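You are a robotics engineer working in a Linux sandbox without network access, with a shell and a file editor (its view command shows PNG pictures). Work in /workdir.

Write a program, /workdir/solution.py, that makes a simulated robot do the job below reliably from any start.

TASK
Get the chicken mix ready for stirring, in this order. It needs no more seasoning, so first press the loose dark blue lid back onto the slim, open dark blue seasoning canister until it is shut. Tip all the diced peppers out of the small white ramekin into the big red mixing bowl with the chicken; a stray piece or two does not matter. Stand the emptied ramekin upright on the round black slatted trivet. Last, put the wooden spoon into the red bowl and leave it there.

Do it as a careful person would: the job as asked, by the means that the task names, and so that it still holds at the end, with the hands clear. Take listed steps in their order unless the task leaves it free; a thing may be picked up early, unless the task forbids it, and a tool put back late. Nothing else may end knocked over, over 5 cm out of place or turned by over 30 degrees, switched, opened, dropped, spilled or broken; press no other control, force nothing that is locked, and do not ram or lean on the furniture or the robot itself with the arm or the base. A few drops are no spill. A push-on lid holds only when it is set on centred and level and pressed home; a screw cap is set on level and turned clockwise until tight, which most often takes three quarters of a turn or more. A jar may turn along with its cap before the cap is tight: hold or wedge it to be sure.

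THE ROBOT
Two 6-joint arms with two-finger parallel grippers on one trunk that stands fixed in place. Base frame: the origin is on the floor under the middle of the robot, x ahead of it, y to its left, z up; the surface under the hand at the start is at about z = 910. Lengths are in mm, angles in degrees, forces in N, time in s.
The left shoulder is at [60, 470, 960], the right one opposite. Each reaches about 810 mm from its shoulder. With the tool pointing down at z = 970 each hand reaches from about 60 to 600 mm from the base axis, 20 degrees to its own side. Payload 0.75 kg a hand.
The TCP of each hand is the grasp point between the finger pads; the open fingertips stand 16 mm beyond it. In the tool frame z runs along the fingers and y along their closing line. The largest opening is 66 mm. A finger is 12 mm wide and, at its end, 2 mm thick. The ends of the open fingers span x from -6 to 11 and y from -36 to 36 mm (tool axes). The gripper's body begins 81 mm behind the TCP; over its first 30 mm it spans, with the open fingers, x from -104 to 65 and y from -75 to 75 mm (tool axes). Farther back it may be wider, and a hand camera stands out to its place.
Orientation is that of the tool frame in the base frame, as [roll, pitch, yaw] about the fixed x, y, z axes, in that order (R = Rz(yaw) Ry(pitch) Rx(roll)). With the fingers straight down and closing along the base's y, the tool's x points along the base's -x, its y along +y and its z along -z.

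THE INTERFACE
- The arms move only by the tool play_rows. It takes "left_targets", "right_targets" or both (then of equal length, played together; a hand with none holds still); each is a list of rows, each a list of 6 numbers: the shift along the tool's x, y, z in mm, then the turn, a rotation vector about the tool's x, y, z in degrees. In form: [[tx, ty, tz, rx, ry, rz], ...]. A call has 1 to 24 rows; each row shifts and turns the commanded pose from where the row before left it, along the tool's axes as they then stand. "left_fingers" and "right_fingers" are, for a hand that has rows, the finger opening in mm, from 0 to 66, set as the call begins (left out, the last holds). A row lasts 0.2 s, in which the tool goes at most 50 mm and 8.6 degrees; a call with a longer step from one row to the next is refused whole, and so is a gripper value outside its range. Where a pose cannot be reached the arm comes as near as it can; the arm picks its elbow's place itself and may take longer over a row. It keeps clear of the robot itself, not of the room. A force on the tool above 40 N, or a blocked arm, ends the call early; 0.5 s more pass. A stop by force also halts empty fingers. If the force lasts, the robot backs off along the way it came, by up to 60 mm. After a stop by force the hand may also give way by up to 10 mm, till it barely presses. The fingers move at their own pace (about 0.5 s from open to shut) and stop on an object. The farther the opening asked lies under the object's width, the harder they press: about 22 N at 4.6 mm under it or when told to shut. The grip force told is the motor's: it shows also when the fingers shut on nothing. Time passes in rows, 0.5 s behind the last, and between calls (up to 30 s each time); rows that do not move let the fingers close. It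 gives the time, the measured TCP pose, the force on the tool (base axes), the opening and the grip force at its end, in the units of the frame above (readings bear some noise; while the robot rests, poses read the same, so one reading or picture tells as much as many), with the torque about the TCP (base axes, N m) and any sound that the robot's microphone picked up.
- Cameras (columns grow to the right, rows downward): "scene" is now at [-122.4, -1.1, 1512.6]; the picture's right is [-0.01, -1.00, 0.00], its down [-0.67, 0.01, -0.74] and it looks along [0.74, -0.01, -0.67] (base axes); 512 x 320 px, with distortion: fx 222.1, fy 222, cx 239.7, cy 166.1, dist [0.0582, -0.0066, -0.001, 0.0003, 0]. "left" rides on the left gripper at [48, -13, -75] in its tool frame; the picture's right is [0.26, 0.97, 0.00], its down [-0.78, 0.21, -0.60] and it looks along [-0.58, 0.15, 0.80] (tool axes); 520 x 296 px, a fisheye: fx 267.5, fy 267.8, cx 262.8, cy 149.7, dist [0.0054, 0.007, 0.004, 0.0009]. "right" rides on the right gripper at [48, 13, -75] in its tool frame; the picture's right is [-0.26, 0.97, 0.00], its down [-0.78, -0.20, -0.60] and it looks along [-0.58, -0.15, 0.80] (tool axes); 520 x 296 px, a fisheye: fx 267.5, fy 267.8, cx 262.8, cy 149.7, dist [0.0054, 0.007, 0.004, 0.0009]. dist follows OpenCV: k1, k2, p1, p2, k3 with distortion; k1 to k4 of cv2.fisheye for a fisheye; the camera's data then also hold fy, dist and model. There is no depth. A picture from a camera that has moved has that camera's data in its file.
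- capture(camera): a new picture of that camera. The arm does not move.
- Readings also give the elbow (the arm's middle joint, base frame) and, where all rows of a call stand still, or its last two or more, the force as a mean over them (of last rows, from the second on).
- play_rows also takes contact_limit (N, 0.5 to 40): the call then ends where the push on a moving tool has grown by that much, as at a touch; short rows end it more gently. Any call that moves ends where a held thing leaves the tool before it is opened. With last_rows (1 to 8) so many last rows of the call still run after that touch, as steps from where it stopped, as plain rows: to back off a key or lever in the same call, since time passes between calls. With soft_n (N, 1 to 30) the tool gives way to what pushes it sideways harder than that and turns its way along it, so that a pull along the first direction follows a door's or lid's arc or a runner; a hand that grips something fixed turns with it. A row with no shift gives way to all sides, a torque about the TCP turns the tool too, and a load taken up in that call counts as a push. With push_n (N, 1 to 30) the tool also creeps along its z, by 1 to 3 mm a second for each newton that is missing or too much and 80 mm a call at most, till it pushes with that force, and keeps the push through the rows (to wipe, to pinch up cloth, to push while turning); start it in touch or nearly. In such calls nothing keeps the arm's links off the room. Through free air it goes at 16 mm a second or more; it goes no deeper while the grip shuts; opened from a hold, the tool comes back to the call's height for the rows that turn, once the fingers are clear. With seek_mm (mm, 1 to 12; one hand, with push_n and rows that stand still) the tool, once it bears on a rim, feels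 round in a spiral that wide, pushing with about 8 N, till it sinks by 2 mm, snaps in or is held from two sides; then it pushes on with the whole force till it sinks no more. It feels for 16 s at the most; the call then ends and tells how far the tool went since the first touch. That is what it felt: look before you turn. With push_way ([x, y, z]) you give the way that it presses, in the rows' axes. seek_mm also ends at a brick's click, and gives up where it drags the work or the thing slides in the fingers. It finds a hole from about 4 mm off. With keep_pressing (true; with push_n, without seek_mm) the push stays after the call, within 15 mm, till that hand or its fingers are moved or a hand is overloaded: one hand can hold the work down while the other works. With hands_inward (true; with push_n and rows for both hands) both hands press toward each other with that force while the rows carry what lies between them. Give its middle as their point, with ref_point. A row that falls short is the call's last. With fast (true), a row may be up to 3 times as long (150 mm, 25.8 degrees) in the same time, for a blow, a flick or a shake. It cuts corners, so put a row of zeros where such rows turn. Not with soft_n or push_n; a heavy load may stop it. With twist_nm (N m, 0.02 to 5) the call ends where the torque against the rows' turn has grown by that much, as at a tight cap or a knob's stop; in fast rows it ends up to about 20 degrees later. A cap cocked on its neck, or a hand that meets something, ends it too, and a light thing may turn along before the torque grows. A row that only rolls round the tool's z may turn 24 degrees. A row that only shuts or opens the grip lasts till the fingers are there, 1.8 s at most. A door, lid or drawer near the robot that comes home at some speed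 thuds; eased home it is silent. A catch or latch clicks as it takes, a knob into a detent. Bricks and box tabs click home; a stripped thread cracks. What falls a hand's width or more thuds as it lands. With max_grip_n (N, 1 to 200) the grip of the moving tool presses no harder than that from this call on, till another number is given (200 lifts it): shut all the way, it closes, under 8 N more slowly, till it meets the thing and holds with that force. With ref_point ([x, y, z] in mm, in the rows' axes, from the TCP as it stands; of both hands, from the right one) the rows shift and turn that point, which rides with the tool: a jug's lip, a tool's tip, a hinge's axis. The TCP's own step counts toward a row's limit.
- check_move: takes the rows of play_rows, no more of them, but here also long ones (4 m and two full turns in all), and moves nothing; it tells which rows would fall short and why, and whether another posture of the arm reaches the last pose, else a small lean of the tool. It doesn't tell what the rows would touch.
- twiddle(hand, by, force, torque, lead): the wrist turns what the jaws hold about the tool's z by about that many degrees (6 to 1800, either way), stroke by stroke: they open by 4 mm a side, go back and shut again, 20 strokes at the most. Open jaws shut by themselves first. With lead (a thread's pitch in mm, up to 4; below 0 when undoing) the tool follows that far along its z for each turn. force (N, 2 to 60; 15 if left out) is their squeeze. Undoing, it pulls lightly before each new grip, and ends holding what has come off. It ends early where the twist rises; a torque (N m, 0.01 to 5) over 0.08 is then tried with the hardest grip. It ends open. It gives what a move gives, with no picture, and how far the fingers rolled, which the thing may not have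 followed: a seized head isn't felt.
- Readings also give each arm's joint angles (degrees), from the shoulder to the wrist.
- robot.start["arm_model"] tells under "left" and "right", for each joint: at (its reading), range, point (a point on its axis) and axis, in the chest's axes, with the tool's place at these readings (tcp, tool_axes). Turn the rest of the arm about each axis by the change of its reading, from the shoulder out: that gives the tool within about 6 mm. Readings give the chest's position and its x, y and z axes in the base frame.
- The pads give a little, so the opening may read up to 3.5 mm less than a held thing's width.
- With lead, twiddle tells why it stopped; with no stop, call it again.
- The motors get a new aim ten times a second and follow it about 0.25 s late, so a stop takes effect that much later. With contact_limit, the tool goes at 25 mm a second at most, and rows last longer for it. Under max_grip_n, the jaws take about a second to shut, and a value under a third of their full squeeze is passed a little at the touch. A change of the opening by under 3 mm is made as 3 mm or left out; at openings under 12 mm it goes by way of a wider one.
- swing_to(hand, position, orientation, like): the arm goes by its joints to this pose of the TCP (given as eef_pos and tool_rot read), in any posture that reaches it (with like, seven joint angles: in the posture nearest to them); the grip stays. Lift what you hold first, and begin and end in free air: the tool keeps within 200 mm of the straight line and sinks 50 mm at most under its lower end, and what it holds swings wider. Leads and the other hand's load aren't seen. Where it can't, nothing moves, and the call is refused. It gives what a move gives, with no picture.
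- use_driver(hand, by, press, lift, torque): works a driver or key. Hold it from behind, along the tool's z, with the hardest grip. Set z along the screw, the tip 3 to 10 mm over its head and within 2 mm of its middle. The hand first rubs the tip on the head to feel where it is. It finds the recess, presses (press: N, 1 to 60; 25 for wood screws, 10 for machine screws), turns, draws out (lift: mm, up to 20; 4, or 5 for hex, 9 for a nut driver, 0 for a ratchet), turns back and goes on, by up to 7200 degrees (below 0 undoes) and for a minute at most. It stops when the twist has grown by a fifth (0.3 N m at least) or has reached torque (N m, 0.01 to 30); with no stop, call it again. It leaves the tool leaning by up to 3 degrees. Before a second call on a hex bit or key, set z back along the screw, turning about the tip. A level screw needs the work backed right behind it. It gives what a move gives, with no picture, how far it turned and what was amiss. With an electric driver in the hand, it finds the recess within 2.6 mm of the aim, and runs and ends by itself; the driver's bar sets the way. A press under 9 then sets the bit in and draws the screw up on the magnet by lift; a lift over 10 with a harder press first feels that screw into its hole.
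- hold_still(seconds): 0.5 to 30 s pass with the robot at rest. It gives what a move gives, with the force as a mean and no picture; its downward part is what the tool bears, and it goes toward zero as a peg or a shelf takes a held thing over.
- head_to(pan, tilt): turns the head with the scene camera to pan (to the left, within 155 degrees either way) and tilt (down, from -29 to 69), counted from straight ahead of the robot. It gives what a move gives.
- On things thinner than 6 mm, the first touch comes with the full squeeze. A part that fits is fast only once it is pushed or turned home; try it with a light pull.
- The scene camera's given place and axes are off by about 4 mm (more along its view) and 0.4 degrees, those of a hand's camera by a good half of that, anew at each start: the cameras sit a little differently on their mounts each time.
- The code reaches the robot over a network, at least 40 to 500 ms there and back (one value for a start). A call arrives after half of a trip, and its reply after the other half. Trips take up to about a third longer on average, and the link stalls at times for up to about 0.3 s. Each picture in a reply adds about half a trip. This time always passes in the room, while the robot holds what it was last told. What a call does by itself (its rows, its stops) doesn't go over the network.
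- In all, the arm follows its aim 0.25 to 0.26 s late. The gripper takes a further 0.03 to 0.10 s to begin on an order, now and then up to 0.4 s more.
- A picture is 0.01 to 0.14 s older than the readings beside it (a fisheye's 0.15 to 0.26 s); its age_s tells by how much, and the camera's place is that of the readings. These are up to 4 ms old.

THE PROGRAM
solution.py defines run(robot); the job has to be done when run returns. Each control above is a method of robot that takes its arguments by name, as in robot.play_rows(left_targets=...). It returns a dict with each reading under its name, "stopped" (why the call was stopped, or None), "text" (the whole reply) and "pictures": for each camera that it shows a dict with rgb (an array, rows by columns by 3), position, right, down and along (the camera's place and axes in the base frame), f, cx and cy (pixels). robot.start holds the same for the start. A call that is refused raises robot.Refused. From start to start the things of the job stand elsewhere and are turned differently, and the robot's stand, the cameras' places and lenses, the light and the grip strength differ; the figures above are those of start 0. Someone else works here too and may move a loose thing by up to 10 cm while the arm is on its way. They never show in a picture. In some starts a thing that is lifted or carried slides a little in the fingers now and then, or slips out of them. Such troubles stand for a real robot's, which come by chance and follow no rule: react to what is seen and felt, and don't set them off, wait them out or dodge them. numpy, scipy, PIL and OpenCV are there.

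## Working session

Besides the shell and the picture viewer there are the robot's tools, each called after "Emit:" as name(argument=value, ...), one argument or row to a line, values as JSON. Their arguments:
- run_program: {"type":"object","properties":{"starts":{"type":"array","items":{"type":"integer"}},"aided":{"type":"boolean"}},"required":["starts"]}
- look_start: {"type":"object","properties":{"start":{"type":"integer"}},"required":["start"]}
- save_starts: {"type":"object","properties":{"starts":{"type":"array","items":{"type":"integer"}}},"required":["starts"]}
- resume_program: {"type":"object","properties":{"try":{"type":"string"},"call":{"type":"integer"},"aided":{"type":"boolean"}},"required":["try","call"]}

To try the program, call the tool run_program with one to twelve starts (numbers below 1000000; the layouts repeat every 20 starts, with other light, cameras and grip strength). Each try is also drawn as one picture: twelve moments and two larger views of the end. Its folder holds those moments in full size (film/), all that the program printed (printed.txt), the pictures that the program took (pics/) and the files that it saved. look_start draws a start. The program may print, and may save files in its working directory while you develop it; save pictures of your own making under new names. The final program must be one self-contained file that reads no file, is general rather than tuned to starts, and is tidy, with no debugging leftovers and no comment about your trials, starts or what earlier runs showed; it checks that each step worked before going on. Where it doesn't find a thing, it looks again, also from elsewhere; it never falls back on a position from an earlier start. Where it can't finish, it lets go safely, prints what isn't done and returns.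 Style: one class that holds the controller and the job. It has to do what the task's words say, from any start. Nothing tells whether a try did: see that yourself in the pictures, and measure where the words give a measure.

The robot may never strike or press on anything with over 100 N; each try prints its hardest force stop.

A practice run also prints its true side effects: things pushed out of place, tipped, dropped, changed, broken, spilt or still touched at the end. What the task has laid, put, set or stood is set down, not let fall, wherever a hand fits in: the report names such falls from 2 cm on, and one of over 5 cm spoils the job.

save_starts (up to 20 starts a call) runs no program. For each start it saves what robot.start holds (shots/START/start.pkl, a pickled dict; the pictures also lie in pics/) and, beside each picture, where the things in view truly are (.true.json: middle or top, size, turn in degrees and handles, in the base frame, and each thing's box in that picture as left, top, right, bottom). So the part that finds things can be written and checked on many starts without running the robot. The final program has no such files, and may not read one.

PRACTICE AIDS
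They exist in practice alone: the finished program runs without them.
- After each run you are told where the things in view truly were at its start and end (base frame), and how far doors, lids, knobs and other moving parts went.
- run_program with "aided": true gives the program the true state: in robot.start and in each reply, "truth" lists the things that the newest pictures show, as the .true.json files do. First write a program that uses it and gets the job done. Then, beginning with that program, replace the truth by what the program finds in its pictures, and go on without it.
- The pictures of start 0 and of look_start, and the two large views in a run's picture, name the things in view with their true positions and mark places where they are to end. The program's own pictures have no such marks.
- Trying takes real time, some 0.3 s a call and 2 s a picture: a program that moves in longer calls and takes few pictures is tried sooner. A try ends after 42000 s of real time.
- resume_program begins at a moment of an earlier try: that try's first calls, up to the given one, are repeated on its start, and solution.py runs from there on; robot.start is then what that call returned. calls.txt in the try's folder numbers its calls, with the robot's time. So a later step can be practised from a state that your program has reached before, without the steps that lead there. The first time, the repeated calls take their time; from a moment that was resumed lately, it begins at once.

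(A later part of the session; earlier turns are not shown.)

View /workdir/dev/m.png

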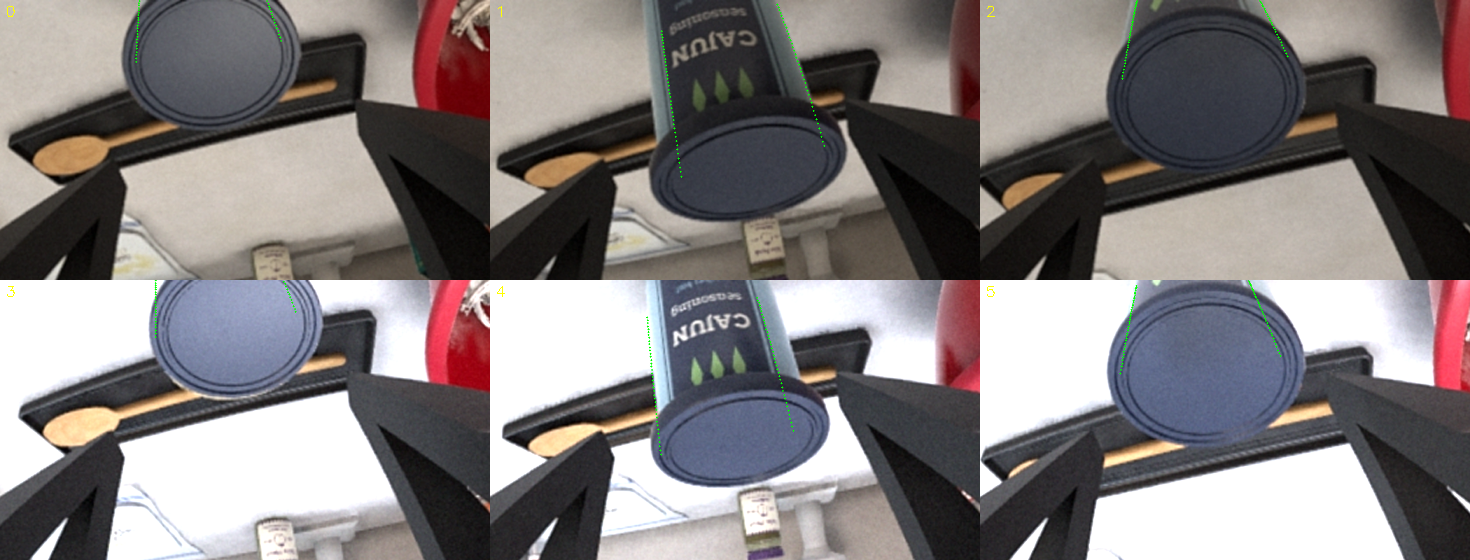

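```bash
cd /workdir/dev; wc -l p*.py; cat p0_head.py p1_arm.py
```

```text
  106 p0_head.py
  247 p1_arm.py
  211 p2_see.py
  497 p3_job.py
    2 p9_run.py
   11 plot.py
 1074 total
"""Gets the chicken mix ready for stirring: lid on the canister, peppers into the bowl,
ramekin onto the trivet, spoon into the bowl. Lengths are in mm, angles in degrees."""
from itertools import product
from types import SimpleNamespace

import cv2
import numpy as np
from scipy.ndimage import gaussian_filter1d, map_coordinates
from scipy.spatial.transform import Rotation

X, Y, Z = np.eye(3)
WORKTOP = 910.0
STAND = 835.0  # the top of the robot's own stand, in front of the worktop
CLEAR_HEIGHT = 1120.0

# The arm: its reach from shoulder to wrist, and how far each joint stays behind its command,
# by friction and, for each 100 mm of leverage, by the arm's weight and the friction that this adds.
TOOL_LENGTH = 200.0
REACH = 580.0
FRICTION = np.array([0.18, 0.32, 0.40, 0.17, 0.20, 0.15])
SAG = np.array([0.0, 0.25, 0.13, 0.4, 0.3, 0.0])
LOADED_FRICTION = np.array([0.0, 0.16, 0.0, 0.0, 0.0, 0.0])
OFFSET_SPREAD = np.array([2.0, 1.5, 1.5, 3.5, 2.0, 2.0])  # how far the joints may be from their readings
STIFFNESS = np.array([0.75, 4.6, 4.0, 0.18, 0.65, 0.18])  # N m for each degree

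# The hand, in tool axes: the middle of the fingertips, their corners on the camera's side and the other, and its body.
TIP = np.array([2.6, 0.0, 18.2])
HEEL = np.array([7.3, 0.0, 18.2])
TOE = np.array([-2.1, 0.0, 18.2])
BODY = np.array([(x, y, z) for z in (-81, -111) for x, y in
                 [*product((-28, 28), (-75, -38, 38, 75)), *product((-104, -60, 0, 65), (-28, 28))]]
                + [*product((-35, 35), (-35, 35), (-150, -200)), *product((-20, 30), (-55, 55), (-45,))], float)
FINGERS = np.array([*product((5,), (-38, 38), (15, -15))], float)

# Radius and height of the round things.
SIZE = {"lid": (34.7, 7.0), "canister": (32.6, 110.0), "lidded canister": (34.7, 113.5),
        "ramekin": (49.0, 58.0), "bowl": (137.5, 112.0), "trivet": (90.0, 18.0)}


def turn(axis, degrees=1.0):
    return Rotation.from_rotvec(np.asarray(axis, float) * degrees, degrees=True).as_matrix()


def turn_between(a, b):
    """The rotation vector, in base axes, that takes orientation a to b."""
    return Rotation.from_matrix(b @ a.T).as_rotvec(degrees=True)


def between(poses, step, swing):
    """The poses after the first, with more put in so that none is farther than a step and a swing from the last."""
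    for (pos, rot), (to_pos, to_rot) in zip(poses, poses[1:]):
        spin = turn_between(rot, to_rot)
        count = int(max(1, np.ceil(np.linalg.norm(to_pos - pos) / step), np.ceil(np.linalg.norm(spin) / swing)))
        for part in np.arange(1, count + 1) / count:
            yield pos + part * (to_pos - pos), turn(spin, part) @ rot


def unit(v):
    return v / (np.linalg.norm(v, axis=-1, keepdims=True) + 1e-12)


def heading_of(v):
    return np.degrees(np.arctan2(v[1], v[0]))


def flat(heading):
    return turn(Z, heading)[:, 0]


def leaning(heading, lean=0.0, roll=0.0):
    """Fingers raised from straight down towards the heading; unrolled, the camera is behind and under them."""
    return turn(Z, heading) @ turn(Y, -lean) @ np.diag([-1.0, 1.0, -1.0]) @ turn(Z, roll)


def circle(radius, height, degrees):
    a = np.radians(degrees)
    return np.stack([radius * np.cos(a), radius * np.sin(a), height + 0 * a], 1)


def rings(height, *radii):
    return np.vstack([circle(r, height, np.arange(11.0 * k, 360, 22.5)) for k, r in enumerate(radii)])


def ramp(value, low, high):
    return np.clip((value - low) / (high - low), 0.0, 1.0)


# How each thing looks: colours that are expected, or not, at points about its foot, and the least score
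# that counts as found. Round things have x towards the camera; the spoon's handle runs from its head along -x.
HANDLE = np.outer(np.linspace(-55, -250, 16), X)
LABEL = np.array([*product((28,), (-16, 0, 16), range(10, 100, 12))], float)
FLANKS = np.array([*product((0,), (-48, -40, 40, 48), range(15, 90, 12))], float)
LOOKS = {
    "lid": (0.6, [("blue", rings(7, 15, 31)), ("not blue", rings(3, 39, 46)), ("not dark", rings(0, 48, 56))]),
    "canister": (0.3, [("wood", rings(110, 15, 29)), ("not wood", rings(110, 37, 43)), ("not blue", rings(110, 44)),
                       ("some blue", LABEL), ("not pale", LABEL), ("not red", LABEL), ("not blue", FLANKS)]),
    "lidded canister": (0.3, [("blue", rings(113, 15, 30)), ("not blue", circle(41, 113, np.arange(70, 291, 10))),
                              ("some blue", LABEL), ("not pale", LABEL), ("not red", LABEL), ("not blue", FLANKS)]),
    "ramekin": (0.2, [("pepper", rings(50, 18, 35)), ("some green", rings(48, 10, 20, 30)), ("not pepper", rings(58, 47, 54))]),
    "bowl": (0.35, [("red", rings(112, 128, 134)), ("not red", rings(112, 142, 152))]),
    "trivet": (0.65, [("dark", rings(18, 30, 60, 85)), ("not dark", rings(14, 98, 108))]),
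    "spoon": (0.2, [("wood", rings(15, 8, 19)), ("not wood", rings(15, 48, 58)), ("wood", rings(15, 20) * (1.8, 1, 1)),
                    ("wood", HANDLE + 10 * Z), ("not wood", np.vstack([HANDLE + (0, side, 10) for side in (-14, 14)]))]),
}


class Cook:
    """Moves the arms, finds the things and does the job. A step that goes wrong raises RuntimeError."""

    def __init__(self, robot):
        self.robot = robot
        self.now = dict(robot.start)
        self.at, self.surveyed, self.edge = {}, {}, 0.0
        self.arm = {hand: self.read_arm(hand) for hand in ("left", "right")}

    # ---------------------------------------------------------------- the arms

    def read_arm(self, hand):
        """An arm's geometry and state. 'aim' is its commanded pose; 'offsets' are how far its joints are from their readings."""
        model = self.robot.start["arm_model"][hand]
        chest = np.array(self.now["chest position"])
        used = [j for j, (low, high) in enumerate(model["range"]) if high > low]
        points = np.array(model["point"])[used] + chest
        return SimpleNamespace(
            used=used, at=np.array(model["at"])[used], limits=np.array(model["range"])[used],
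            points=points, axes=unit(np.array(model["axis"])[used]), shoulder=points[1],
            tcp=np.array(model["tcp"]) + chest, tool=Rotation.from_matrix(np.array(model["tool_axes"]).T).as_matrix(),
            home=self.reading(hand), aim=self.reading(hand), offsets=np.zeros(6), sightings=[], load=None,
            camera=self.find_camera(hand, self.robot.start["pictures"][hand]))

    def reading(self, hand):
        rot = Rotation.from_euler("xyz", self.now[hand + "_tool_rot"], degrees=True).as_matrix()
        return np.array(self.now[hand + "_eef_pos"], float), rot

    def joints(self, hand):
        """The true joint angles, worked out from the tool's reading, which is finer than their own."""
        arm = self.arm[hand]
        return self.inverse(hand, *self.reading(hand), np.array(self.now[hand + "_joint angles"])[arm.used]) + arm.offsets

    def pose(self, hand):
        return self.forward(hand, self.joints(hand))[:2]

    def command(self, hand, q):
        """The pose that the robot reads, and is told, when its joints truly are at q."""
        return self.forward(hand, q - self.arm[hand].offsets)[:2]

    def calibrate(self, hand, point, normal, place, doubts):
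        """Fits the joints' offsets anew, adding that a point and a normal, seen in tool axes, are at 'place' and upright."""
        arm = self.arm[hand]
        arm.sightings.append((self.joints(hand) - arm.offsets, point, normal, place, np.array(doubts)))
        for _ in range(4):
            rows, misses = [np.diag(1 / OFFSET_SPREAD)], [-arm.offsets / OFFSET_SPREAD]
            for q, point, normal, place, doubts in arm.sightings:
                pos, rot, jacobian = self.forward(hand, q + arm.offsets)
                slopes = np.vstack([jacobian[:3] + np.radians(np.cross(jacobian[3:].T, rot @ point)).T,
                                    np.cross(jacobian[3:].T, rot @ normal).T[:2]])
                miss = np.r_[place - pos - rot @ point, -np.degrees(rot @ normal)[:2]]
                trust = 1 / np.hypot(doubts, 0.4 * miss)
                rows.append(slopes * trust[:, None])
                misses.append(miss * trust)
            arm.offsets = arm.offsets + np.linalg.lstsq(np.vstack(rows), np.concatenate(misses), rcond=None)[0]

    def forward(self, hand, q):
        """The tool's place, axes and Jacobian at these joint angles."""
        arm = self.arm[hand]
        steps = Rotation.from_rotvec(arm.axes * (q - arm.at)[:, None], degrees=True).as_matrix()
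        rot, shift, axes, points = np.eye(3), np.zeros(3), [], []
        for step, axis, point in zip(steps, arm.axes, arm.points):
            axes.append(rot @ axis)
            points.append(rot @ point + shift)
            shift = shift + rot @ (point - step @ point)
            rot = rot @ step
        pos, axes = rot @ arm.tcp + shift, np.array(axes)
        return pos, rot @ arm.tool, np.vstack([np.radians(np.cross(axes, pos - points)).T, axes.T])

    def inverse(self, hand, pos, rot, q):
        """The joint angles for a pose that are reached by going on from q."""
        for _ in range(40):
            p, r, jacobian = self.forward(hand, q)
            miss = np.r_[pos - p, turn_between(r, rot)]
            step = np.linalg.solve(jacobian.T @ jacobian + 1e-4 * np.eye(6), jacobian.T @ miss)
            q = q + step * min(1.0, 15.0 / (np.abs(step).max() + 1e-9))
            if np.abs(step).max() < 2e-3:
                break
        return q

    def postures(self, hand, pos, rot):
        """The joint angles for a pose, with the wrist bent one way and the other."""
        q = self.inverse(hand, pos, rot, np.array([heading_of(self.wrist(hand, pos, rot)), 0, 110, 0, 45, 0.0]))
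        both = [q, q * (1, 1, 1, 1, -1, 1) + (0, 0, 0, 180, 0, 180)]
        return sorted(((q + 180) % 360 - 180 for q in both), key=lambda q: -q[4])

    def wrist(self, hand, pos, rot):
        return pos - TOOL_LENGTH * rot[:, 2] - self.arm[hand].shoulder

    def bearing(self, hand, pos):
        return heading_of(pos - self.arm[hand].shoulder)

    def clearance(self, pos, rot):
        """The least gap between the hand and the worktop or the things on it, but for the one the fingers are at."""
        points = pos + np.vstack([BODY, FINGERS]) @ rot.T
        least = (points[:, 2] - np.where(points[:, 0] > self.edge - 20, WORKTOP, STAND))[:len(BODY)].min()
        held = [arm.load.name for arm in self.arm.values() if arm.load]
        for name in {"canister", "ramekin", "bowl", "trivet"}.intersection(self.at).difference(held):
            radius, height = SIZE[name]
            gaps = np.maximum(np.hypot(*(points - self.at[name]).T[:2]) - radius, points[:, 2] - WORKTOP - height)
            at_work = np.hypot(*(pos - self.at[name])[:2]) < radius + 10
            least = min(least, gaps[:len(BODY) if at_work else None].min())
        return least

    def ways(self, hand, options, start=None):
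        """Of the options (cost, choice, poses), those whose poses the arm can take in turn, the best first.

        Yields the choice and the joint angles at its first pose; with 'start' these follow on from those."""
        ranked = []
        for cost, choice, poses in options:
            spans = [np.linalg.norm(self.wrist(hand, *pose)) for pose in poses]
            if 170 < min(spans) and max(spans) < REACH + 20:
                gap = min(self.clearance(*pose) for pose in poses)
                strain = max(max(spans) - REACH + 10, 0) + max(220 - min(spans), 0) + 2 * max(20 - gap, 0)
                ranked += [(cost + strain, choice, poses)] * int(gap > 3)
        for _, choice, poses in sorted(ranked, key=lambda option: option[0]):
            for q in self.postures(hand, *poses[0]) if start is None else [start]:
                if self.can_follow(hand, q, poses):
                    yield choice, q

    def can_follow(self, hand, q, poses):
        """Whether the joints get through the poses from q, within their limits and with the wrist never straight."""
        low, high = (self.arm[hand].limits + (6, -6)).T
        bent = np.sign(q[4])
        for pose in between([self.forward(hand, q)[:2], *poses], 150.0, 25.0):
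            q = self.inverse(hand, *pose, q)
            if not ((low < q).all() and (q < high).all() and q[4] * bent > 15):
                return False
        return True

    def choose(self, hand, options, start=None):
        for way in self.ways(hand, options, start):
            return way
        raise RuntimeError("the %s hand has no way to get there" % hand)

    # ---------------------------------------------------------------- moves

    def call(self, name, **args):
        try:
            reply = getattr(self.robot, name)(**args)
        except self.robot.Refused as refusal:
            raise RuntimeError("%s was refused: %s" % (name, refusal)) from refusal
        self.now.update(reply)
        return reply

    def play(self, hand, aims, fingers=None, rest=0, **options):
        """Leads the commanded pose through the aims."""
        arm = self.arm[hand]
        path = [arm.aim, *between([arm.aim, *aims], 48.0, 8.4)]
        rows = [np.r_[rot.T @ (to_pos - pos), rot.T @ turn_between(rot, to_rot)].tolist()
                for (pos, rot), (to_pos, to_rot) in zip(path, path[1:])] + [[0.0] * 6] * rest
        if fingers is not None:
            options[hand + "_fingers"] = float(fingers)
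        for first in range(0, len(rows), 24):
            stopped = self.call("play_rows", **{hand + "_targets": rows[first:first + 24]}, **options)["stopped"]
            if stopped:
                arm.aim = self.reading(hand)
                raise RuntimeError(stopped)
        arm.aim = path[-1]

    def lag(self, hand, q):
        """How far each joint sags, and how far its command must lead it before it moves."""
        _, rot, jacobian = self.forward(hand, q)
        lever = (np.degrees(jacobian[2]) - 120 * np.cross(jacobian[3:].T, rot[:, 2])[:, 2]) / 100
        return SAG * lever, FRICTION + LOADED_FRICTION * np.abs(lever)

    def move(self, hand, *poses, step=30.0, swing=6.0, **options):
        """Takes the tool through the poses in straight lines, with commands that make up for the joints' lag."""
        q, aims = self.joints(hand), []
        for pos, rot in between([self.pose(hand), *poses], step, swing):
            before, q = q, self.inverse(hand, pos, rot, q)
            sag, friction = self.lag(hand, q)
            aims.append(self.command(hand, q + sag + friction * np.clip((q - before) / 0.03, -1, 1)))
        self.play(hand, aims, **options)

    def settle(self, hand, pos, rot, within=0.8, tries=3, **options):
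        """Moves to a pose, then nudges the joints that are still off until the tool is that near."""
        self.move(hand, (pos, rot), **options)
        arm, goal = self.arm[hand], self.inverse(hand, pos, rot, self.joints(hand))
        sag, friction = self.lag(hand, goal)
        lever = np.linalg.norm(self.forward(hand, goal)[2][:3], axis=0) + 0.8
        last = np.full(6, np.inf)
        for _ in range(tries):
            p, r = self.pose(hand)
            if np.linalg.norm(p - pos) < within and np.linalg.norm(turn_between(r, rot)) < 0.7:
                break
            q = self.joints(hand)
            lead = self.inverse(hand, *arm.aim, goal) + arm.offsets - q - sag
            way = np.sign(goal - q)
            stuck = (np.abs(q - last) < 0.03) & (lead * way > 0)
            push = np.minimum(np.maximum(lead * way, 0.7 * friction) + 0.05 * stuck, friction + 0.6)
            lagging = np.abs(goal - q) * lever > 0.45 * within
            last = q
            self.play(hand, [self.command(hand, goal + sag + np.where(lagging, way * push, 0.5 * lead))])

    def press(self, hand, pos, rot, *forces):
        """With the tool touching at this pose, bends the joints so that it pushes straight down with each force in turn."""
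        q = self.inverse(hand, pos, rot, self.joints(hand))
        sag, friction = self.lag(hand, q)
        bend = -np.degrees(self.forward(hand, q)[2][2]) / 1000 / STIFFNESS
        self.play(hand, [self.command(hand, q + sag + force * bend + friction * np.clip(50 * bend, -1, 1)) for force in forces])

    def lower(self, hand, pos, rot, doubt=8.0):
        """Goes down to about this pose until the hand, or what it holds, is borne; then takes the push off."""
        self.move(hand, (pos + (doubt + 4) * Z, rot), step=12)
        self.move(hand, (pos + doubt * Z, rot), step=2)
        pos, free = self.pose(hand)
        for down in np.arange(3.0, 2 * doubt + 6, 3.0):
            self.move(hand, (pos - down * Z, free), step=2)
            if self.pose(hand)[0][2] > pos[2] - down + 3.5:
                break
        self.move(hand, self.pose(hand))

    def grip(self, hand, opening):
        self.play(hand, [], fingers=opening, rest=4)

    def above(self, hand, pos, rot, height=CLEAR_HEIGHT):
        """The pose raised to a height, and drawn in towards the shoulder if the arm is too short for that."""
        pos = np.array([pos[0], pos[1], max(pos[2], height)])
        wrist = self.wrist(hand, pos, rot)
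        too_far = np.hypot(*wrist[:2]) - np.sqrt((REACH + 10) ** 2 - wrist[2] ** 2)
        return pos - max(too_far, 0.0) * unit(wrist * (1, 1, 0)), rot

    def rise(self, hand, height=CLEAR_HEIGHT, **options):
        pos, rot = self.pose(hand)
        self.move(hand, *(self.above(hand, pos, rot, z) for z in np.linspace(pos[2], height, 4)[1:]), **options)

    def travel(self, hand, pos, rot, q, fingers=None):
        """Takes the empty hand over everything to a pose, in the posture of the joint angles q."""
        arm = self.arm[hand]
        if self.pose(hand)[0][2] < CLEAR_HEIGHT - 15:
            self.rise(hand)
        q = self.inverse(hand, *self.above(hand, pos, rot), q)
        high, like = self.command(hand, q), np.zeros(7)
        like[arm.used] = q - arm.offsets
        angles = Rotation.from_matrix(high[1]).as_euler("xyz", degrees=True)
        stopped = self.call("swing_to", hand=hand, position=high[0].tolist(), orientation=angles.tolist(), like=like.tolist())["stopped"]
        arm.aim = self.reading(hand) if stopped else high
        if stopped:
            raise RuntimeError(stopped)
        self.move(hand, (pos, rot), fingers=fingers)

    def park(self, hand):
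        arm = self.arm[hand]
        if np.linalg.norm(self.pose(hand)[0] - arm.home[0]) > 30:
            self.travel(hand, *arm.home, arm.at, fingers=66)
```

```bash
cd /workdir/dev; cat p2_see.py
```

```text
    # ---------------------------------------------------------------- pictures

    @staticmethod
    def axes_of(picture):
        return Rotation.from_matrix(np.array([picture[k] for k in ("right", "down", "along")]).T).as_matrix()

    @staticmethod
    def view_of(picture, pos, rot):
        """The picture with the worktop's grey made white, and its camera; 'free' marks what may be used."""
        rgb = picture["rgb"].astype(np.float32)
        light = rgb.mean(2)
        grey = np.ptp(rgb, axis=2) <= np.maximum(0.3 * light, 8)
        low, high = np.percentile(light[grey], [60, 92])
        white = np.median(rgb[grey & (light >= low) & (light <= high)], axis=0) + 1e-3
        return SimpleNamespace(
            rgb=rgb / white, pos=pos, rot=rot, focus=np.array([picture["f"], picture["fy"]]),
            centre=np.array([picture["cx"], picture["cy"]]), dist=picture["dist"],
            on_hand=picture["model"] == "fisheye", free=np.ones(light.shape, np.float32), shades={})

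    def look(self, camera):
        picture = self.call("capture", camera=camera)["pictures"][camera]
        if camera == "scene":
            return self.view_of(picture, np.array(picture["position"]), self.axes_of(picture))
        pos, rot = self.pose(camera)
        offset, axes = self.arm[camera].camera
        view = self.view_of(picture, pos + rot @ offset, rot @ axes)
        blade = [(9, -1, 17.5), (-2.5, -1, 17.5), (9, 3.5, 17.5), (-28, 5.5, -54), (20, 23, -36), (22, 3, -36), (-15, 26, -60)]
        knuckle = [(20, 4, -32), (20, 30, -32), (30, 5, -44), (30, 30, -44), (30, 5, -60), (30, 32, -60), (-28, 5.5, -60), (-20, 40, -70)]
        for side, corners in product((-1, 1), (blade, knuckle)):
            corners = (corners + self.now[camera + "_width"] / 2 * Y) * (1, side, 1)
            self.hide(view, pos + corners @ rot.T)
        return view

    def hide(self, view, corners):
        """Leaves out the part of a view that a convex body covers."""
        points = np.concatenate([(corners[:, None] * t + corners * (1 - t)).reshape(-1, 3) for t in (0.25, 0.5)])
        hull = cv2.convexHull(self.project(view, points).round().astype(np.int32))
        cv2.fillConvexPoly(view.free, hull, 0.0)
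        cv2.polylines(view.free, [hull], True, 0.0, 4)

    @staticmethod
    def project(view, points):
        x, y, z = np.moveaxis((points - view.pos) @ view.rot, -1, 0)
        if view.on_hand:
            r = np.hypot(x, y) + 1e-9
            angle = np.arctan2(r, z)
            gain = angle * np.polyval([*view.dist[::-1], 1.0], np.minimum(angle, 1.3) ** 2) / r
            x, y = x * gain, y * gain
        else:
            k1, k2, p1, p2, k3 = view.dist
            x, y = np.array([x, y]) / np.maximum(z, 1e-6)
            r2 = np.minimum(x * x + y * y, 3.0)
            gain = np.polyval([k3, k2, k1, 1.0], r2) + np.clip(2 * p1 * y + 2 * p2 * x, -0.1, 0.1)
            x, y = x * gain + p2 * r2, y * gain + p1 * r2
        return np.stack([x, y], -1) * view.focus + view.centre

    @staticmethod
    def sample(image, pixels, outside="nearest"):
        return map_coordinates(image, [pixels[..., 1], pixels[..., 0]], order=1, mode=outside)

    @staticmethod
    def shade(view, name):
        """How much each pixel is of a colour, from 0 to 1; 'darkness' and 'warmth' are for finding edges."""
        if not view.shades:
            r, g, b = np.moveaxis(cv2.GaussianBlur(view.rgb, (0, 0), 0.6), 2, 0)
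            light = (r + g + b) / 3
            view.shades = {"darkness": -light, "warmth": r + g - 2 * b}
            r, g, b = np.array([r, g, b]) / (light + 0.04)
            view.shades.update(
                red=ramp(r - g, 0.3, 0.7) * ramp(g - b, 0.3, 0.1),
                blue=ramp(b - r, 0.08, 0.22) * ramp(light, 0.95, 0.7),
                wood=ramp(r - b, 0.15, 0.36) * ramp(r - g, 0.0, 0.09) * ramp(g - b, 0.04, 0.14),
                green=ramp(g - np.maximum(r, b), 0.03, 0.2) * ramp(g - b, 0.2, 0.4),
                pepper=ramp(np.maximum(r, g) - b, 0.2, 0.5),
                pale=ramp(light, 0.6, 0.85) * ramp(np.ptp([r, g, b], axis=0), 0.2, 0.1),
                dark=ramp(light, 0.72, 0.5) * ramp(np.ptp([r, g, b], axis=0), 0.4, 0.25))
        return view.shades[name]

    def likeness(self, view, looks, places, yaws):
        """How well each of the places, turned by its yaw from the way to the camera, has the colours of a thing."""
        score = 1.0
        yaws = np.radians(heading_of((view.pos - places).T) + yaws)[:, None]
        cos, sin = np.cos(yaws), np.sin(yaws)
        for words, points in looks:
            x, y, z = points.T
            pixels = self.project(view, places[:, None] + np.stack([cos * x - sin * y, sin * x + cos * y, z + 0 * cos], -1))
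            seen = self.sample(view.free, pixels, "constant")
            shade = self.sample(self.shade(view, words.split()[-1]), pixels)
            hidden = np.maximum(0.4 * len(points) - seen.sum(1), 0.0)
            share = (shade * seen).sum(1) / (seen.sum(1) + hidden)
            if words.startswith("not"):
                share = 1 - share
            elif words.startswith("some"):
                share = np.minimum(0.2 + 3 * share + hidden / (0.4 * len(points)), 1.0)
            score = score * share
        return score

    def spot(self, view, name, near, reach):
        """The place within reach of 'near' that looks most like the thing, or None."""
        least, looks = LOOKS[name]
        steps = np.arange(-reach, reach + 1, 7.0)
        places = near + np.array([*product(steps, steps, (0,))])
        pixels = self.project(view, places + looks[0][1][0, 2] * Z)
        places = places[(np.abs(pixels - view.centre) < 1.2 * view.centre).all(1) & (places[:, 0] > 150)]
        if not len(places):
            return None
        places = places[np.argsort(-self.likeness(view, looks[:2], places, 0.0))[:200]]
        turns = np.arange(0, 360, 3.0) if name == "spoon" else np.zeros(1)
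        places, yaws = np.repeat(places, len(turns), 0), np.tile(turns, len(places))
        # A hand's camera is not quite where it is read, so for it the distance is searched as well.
        five = range(-2, 3)
        around = np.array([*product(five, five, five if view.on_hand else (0,), five if name == "spoon" else (0,))])
        for step in (3.0, 1.5, 0.75):
            best = self.likeness(view, looks, places, yaws).argmax()
            places = places[best] + step * (around[:, :3] * (1, 1, 0) + around[:, 2:3] * 0.015 * (places[best] - view.pos))
            yaws = yaws[best] + 0.4 * step * around[:, 3]
        scores = self.likeness(view, looks, places, yaws)
        top = scores >= 0.98 * scores.max()
        pos = places[top].mean(0)
        found = SimpleNamespace(pos=pos, rot=turn(Z, heading_of(view.pos - pos) + yaws[top].mean()), score=scores.max())
        return found if found.score > least * (0.6 if view.on_hand else 1.0) else None

    def fit(self, view, outline, pos, rot, spread, reaches=(10, 5, 3, 2)):
        """Shifts and turns an outline onto the edges in a view.

        outline(eye) gives (shade, points, tangents) for each edge, across which that shade falls off.
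        'spread' tells how far the pose may be off; 'reaches' are the pixels searched in each round."""
        x, spread = np.zeros(6), np.array(spread, float)

        def place(x, points):
            return self.project(view, pos + x[:3] + points @ (turn(x[3:]) @ rot).T)

        for reach in reaches:
            steps = np.arange(-reach - 1, reach + 1.01, 0.25)
            parts = []
            for shade, points, tangents in outline((turn(x[3:]) @ rot).T @ (view.pos - pos - x[:3])):
                at = place(x, points)
                out = unit(place(x, points + 0.3 * tangents) - at) @ [[0, 1], [-1, 0]]
                lines = at[:, None] + out[:, None] * steps[:, None]
                fall = -4 * gaussian_filter1d(self.sample(self.shade(view, shade), lines), 2.0, order=1, mode="nearest")
                fall *= self.sample(view.free, lines, "constant") > 0.9
                best = (fall * np.exp(-0.5 * (steps / reach) ** 2)).argmax(1)
                for _ in range(3):
                    best = np.clip(best, 1, len(steps) - 2)
                    before, peak, after = (fall[np.arange(len(best)), best + k] for k in (-1, 0, 1))
                    shift = steps[best] + 0.25 * np.clip((after - before) / (2 * (2 * peak - before - after) + 1e-9), -1, 1)
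                    best = best + (after > peak) - (before > peak)
                seen = self.sample(view.free, at, "constant") > 0.9
                strong = seen & (peak > 0.015) & (before > 0) & (after > 0)
                parts.append((points, at + out * shift[:, None], out, strong * np.minimum(peak / 0.05, 1.0), seen))
            points, edges, normals, weights, seen = (np.concatenate(part) for part in zip(*parts))
            scale = 0.2 * reach
            for _ in range(6):
                at = place(x, points)
                miss = ((edges - at) * normals).sum(1)
                slopes = np.stack([((place(x + 0.01 * d, points) - at) * normals).sum(1) / 0.01 for d in np.eye(6)], 1)
                trust = weights / (1 + (miss / scale) ** 2) ** 2 / (1.5 * scale) ** 2
                x += np.linalg.solve(slopes.T @ (slopes * trust[:, None]) + np.diag(spread ** -2),
                                     slopes.T @ (trust * miss) - x / spread ** 2)
        hits = (np.abs(miss) < 0.8) & (weights > 0)
        return SimpleNamespace(pos=pos + x[:3], rot=turn(x[3:]) @ rot, match=hits.sum() / max(seen.sum(), 0.3 * len(seen)))

    @staticmethod
    def arc(shade, radius, height, degrees):
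        return shade, circle(radius, height, degrees), circle(1.0, 0.0, degrees + 90)

    @staticmethod
    def line(shade, a, b, count, trim):
        return shade, a + np.outer(np.linspace(trim, 1 - trim, count), b - a), np.tile(unit(b - a), (count, 1))

    def outline(self, name, eye):
        """The edges that a thing shows to an eye, about the middle of its rim (of the spoon: of its head)."""
        around = np.arange(-180, 180, 3.0)
        if name == "spoon":
            side = unit(np.cross(eye, X))
            neck, end = -50 * X, -248 * X
            oval = np.array([41.0, 24.5, 1.0])
            head = around[np.abs(around) < 160]
            return [("warmth", circle(1, 6, head) * oval, unit(circle(1, 0, head + 90) * oval)),
                    self.line("warmth", neck + 5.3 * side, end + 6.4 * side, 50, 0.01),
                    self.line("warmth", end - 6.4 * side, neck - 5.3 * side, 50, 0.01)]
        if name == "ramekin":
            return [self.arc("darkness", 44.2, 0.0, around)]
        radius = SIZE[name][0]
        facing = np.degrees(np.arccos(min(radius / np.hypot(eye[0], eye[1]), 1.0)))
        near = heading_of(eye) + around[np.abs(around) < facing - 10]
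        far = heading_of(eye) + around[np.abs(around) >= facing]
        if name == "canister":
            return [self.arc("warmth", radius, -4.3, near[::2]), self.arc("warmth", radius - 0.2, 0.0, far),
                    self.arc("darkness", radius - 1.8, -0.5, around)]
        # The lid's upper edge is rounded, and a held lid is seen nearly edge on.
        _, points, tangents = self.arc("darkness", radius - 1.5, -1.5, far if eye[2] > 0 else near)
        tangents = tangents if eye[2] > 0 else -tangents
        left, right = circle(radius, 0.0, heading_of(eye) + np.array([-facing, facing]))
        sides = [self.line("darkness", right - 7 * Z, right - Z, 5, 0.2), self.line("darkness", left - Z, left - 7 * Z, 5, 0.2)]
        return [("darkness", points + 1.5 * unit(np.cross(points - eye, tangents)), tangents),
                self.arc("darkness", radius, -7.0, near)] + sides * int(facing > 50)

    def find_camera(self, hand, picture):
        """Where a hand's camera really sits on the tool, from the fingers in its picture."""
        pos, rot = self.reading(hand)
        view = self.view_of(picture, rot.T @ (picture["position"] - pos), rot.T @ self.axes_of(picture))
        finger = [(14.72, 15.56, -15), (8.18, 2.52, 16.74), (8.18, 0, 16.74), (-1.38, -0.06, 16.59), (-18.08, 4.5, -30)]
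        edges = []
        for side in (-1, 1):
            corners = (finger + self.now[hand + "_width"] / 2 * Y) * (1, side, 1)
            for a, b, count, trim in ((0, 1, 16, 0.1), (2, 3, 8, 0.2), (3, 4, 16, 0.08)):
                edges.append(self.line("darkness", *corners[[a, b][::side]], count, trim))
        tool = self.fit(view, lambda eye: edges, np.zeros(3), np.eye(3), [2.5, 2.5, 3, 0.2, 0.2, 0.2], (16, 10, 5, 3, 2))
        return tool.rot.T @ (view.pos - tool.pos), tool.rot.T @ view.rot
```

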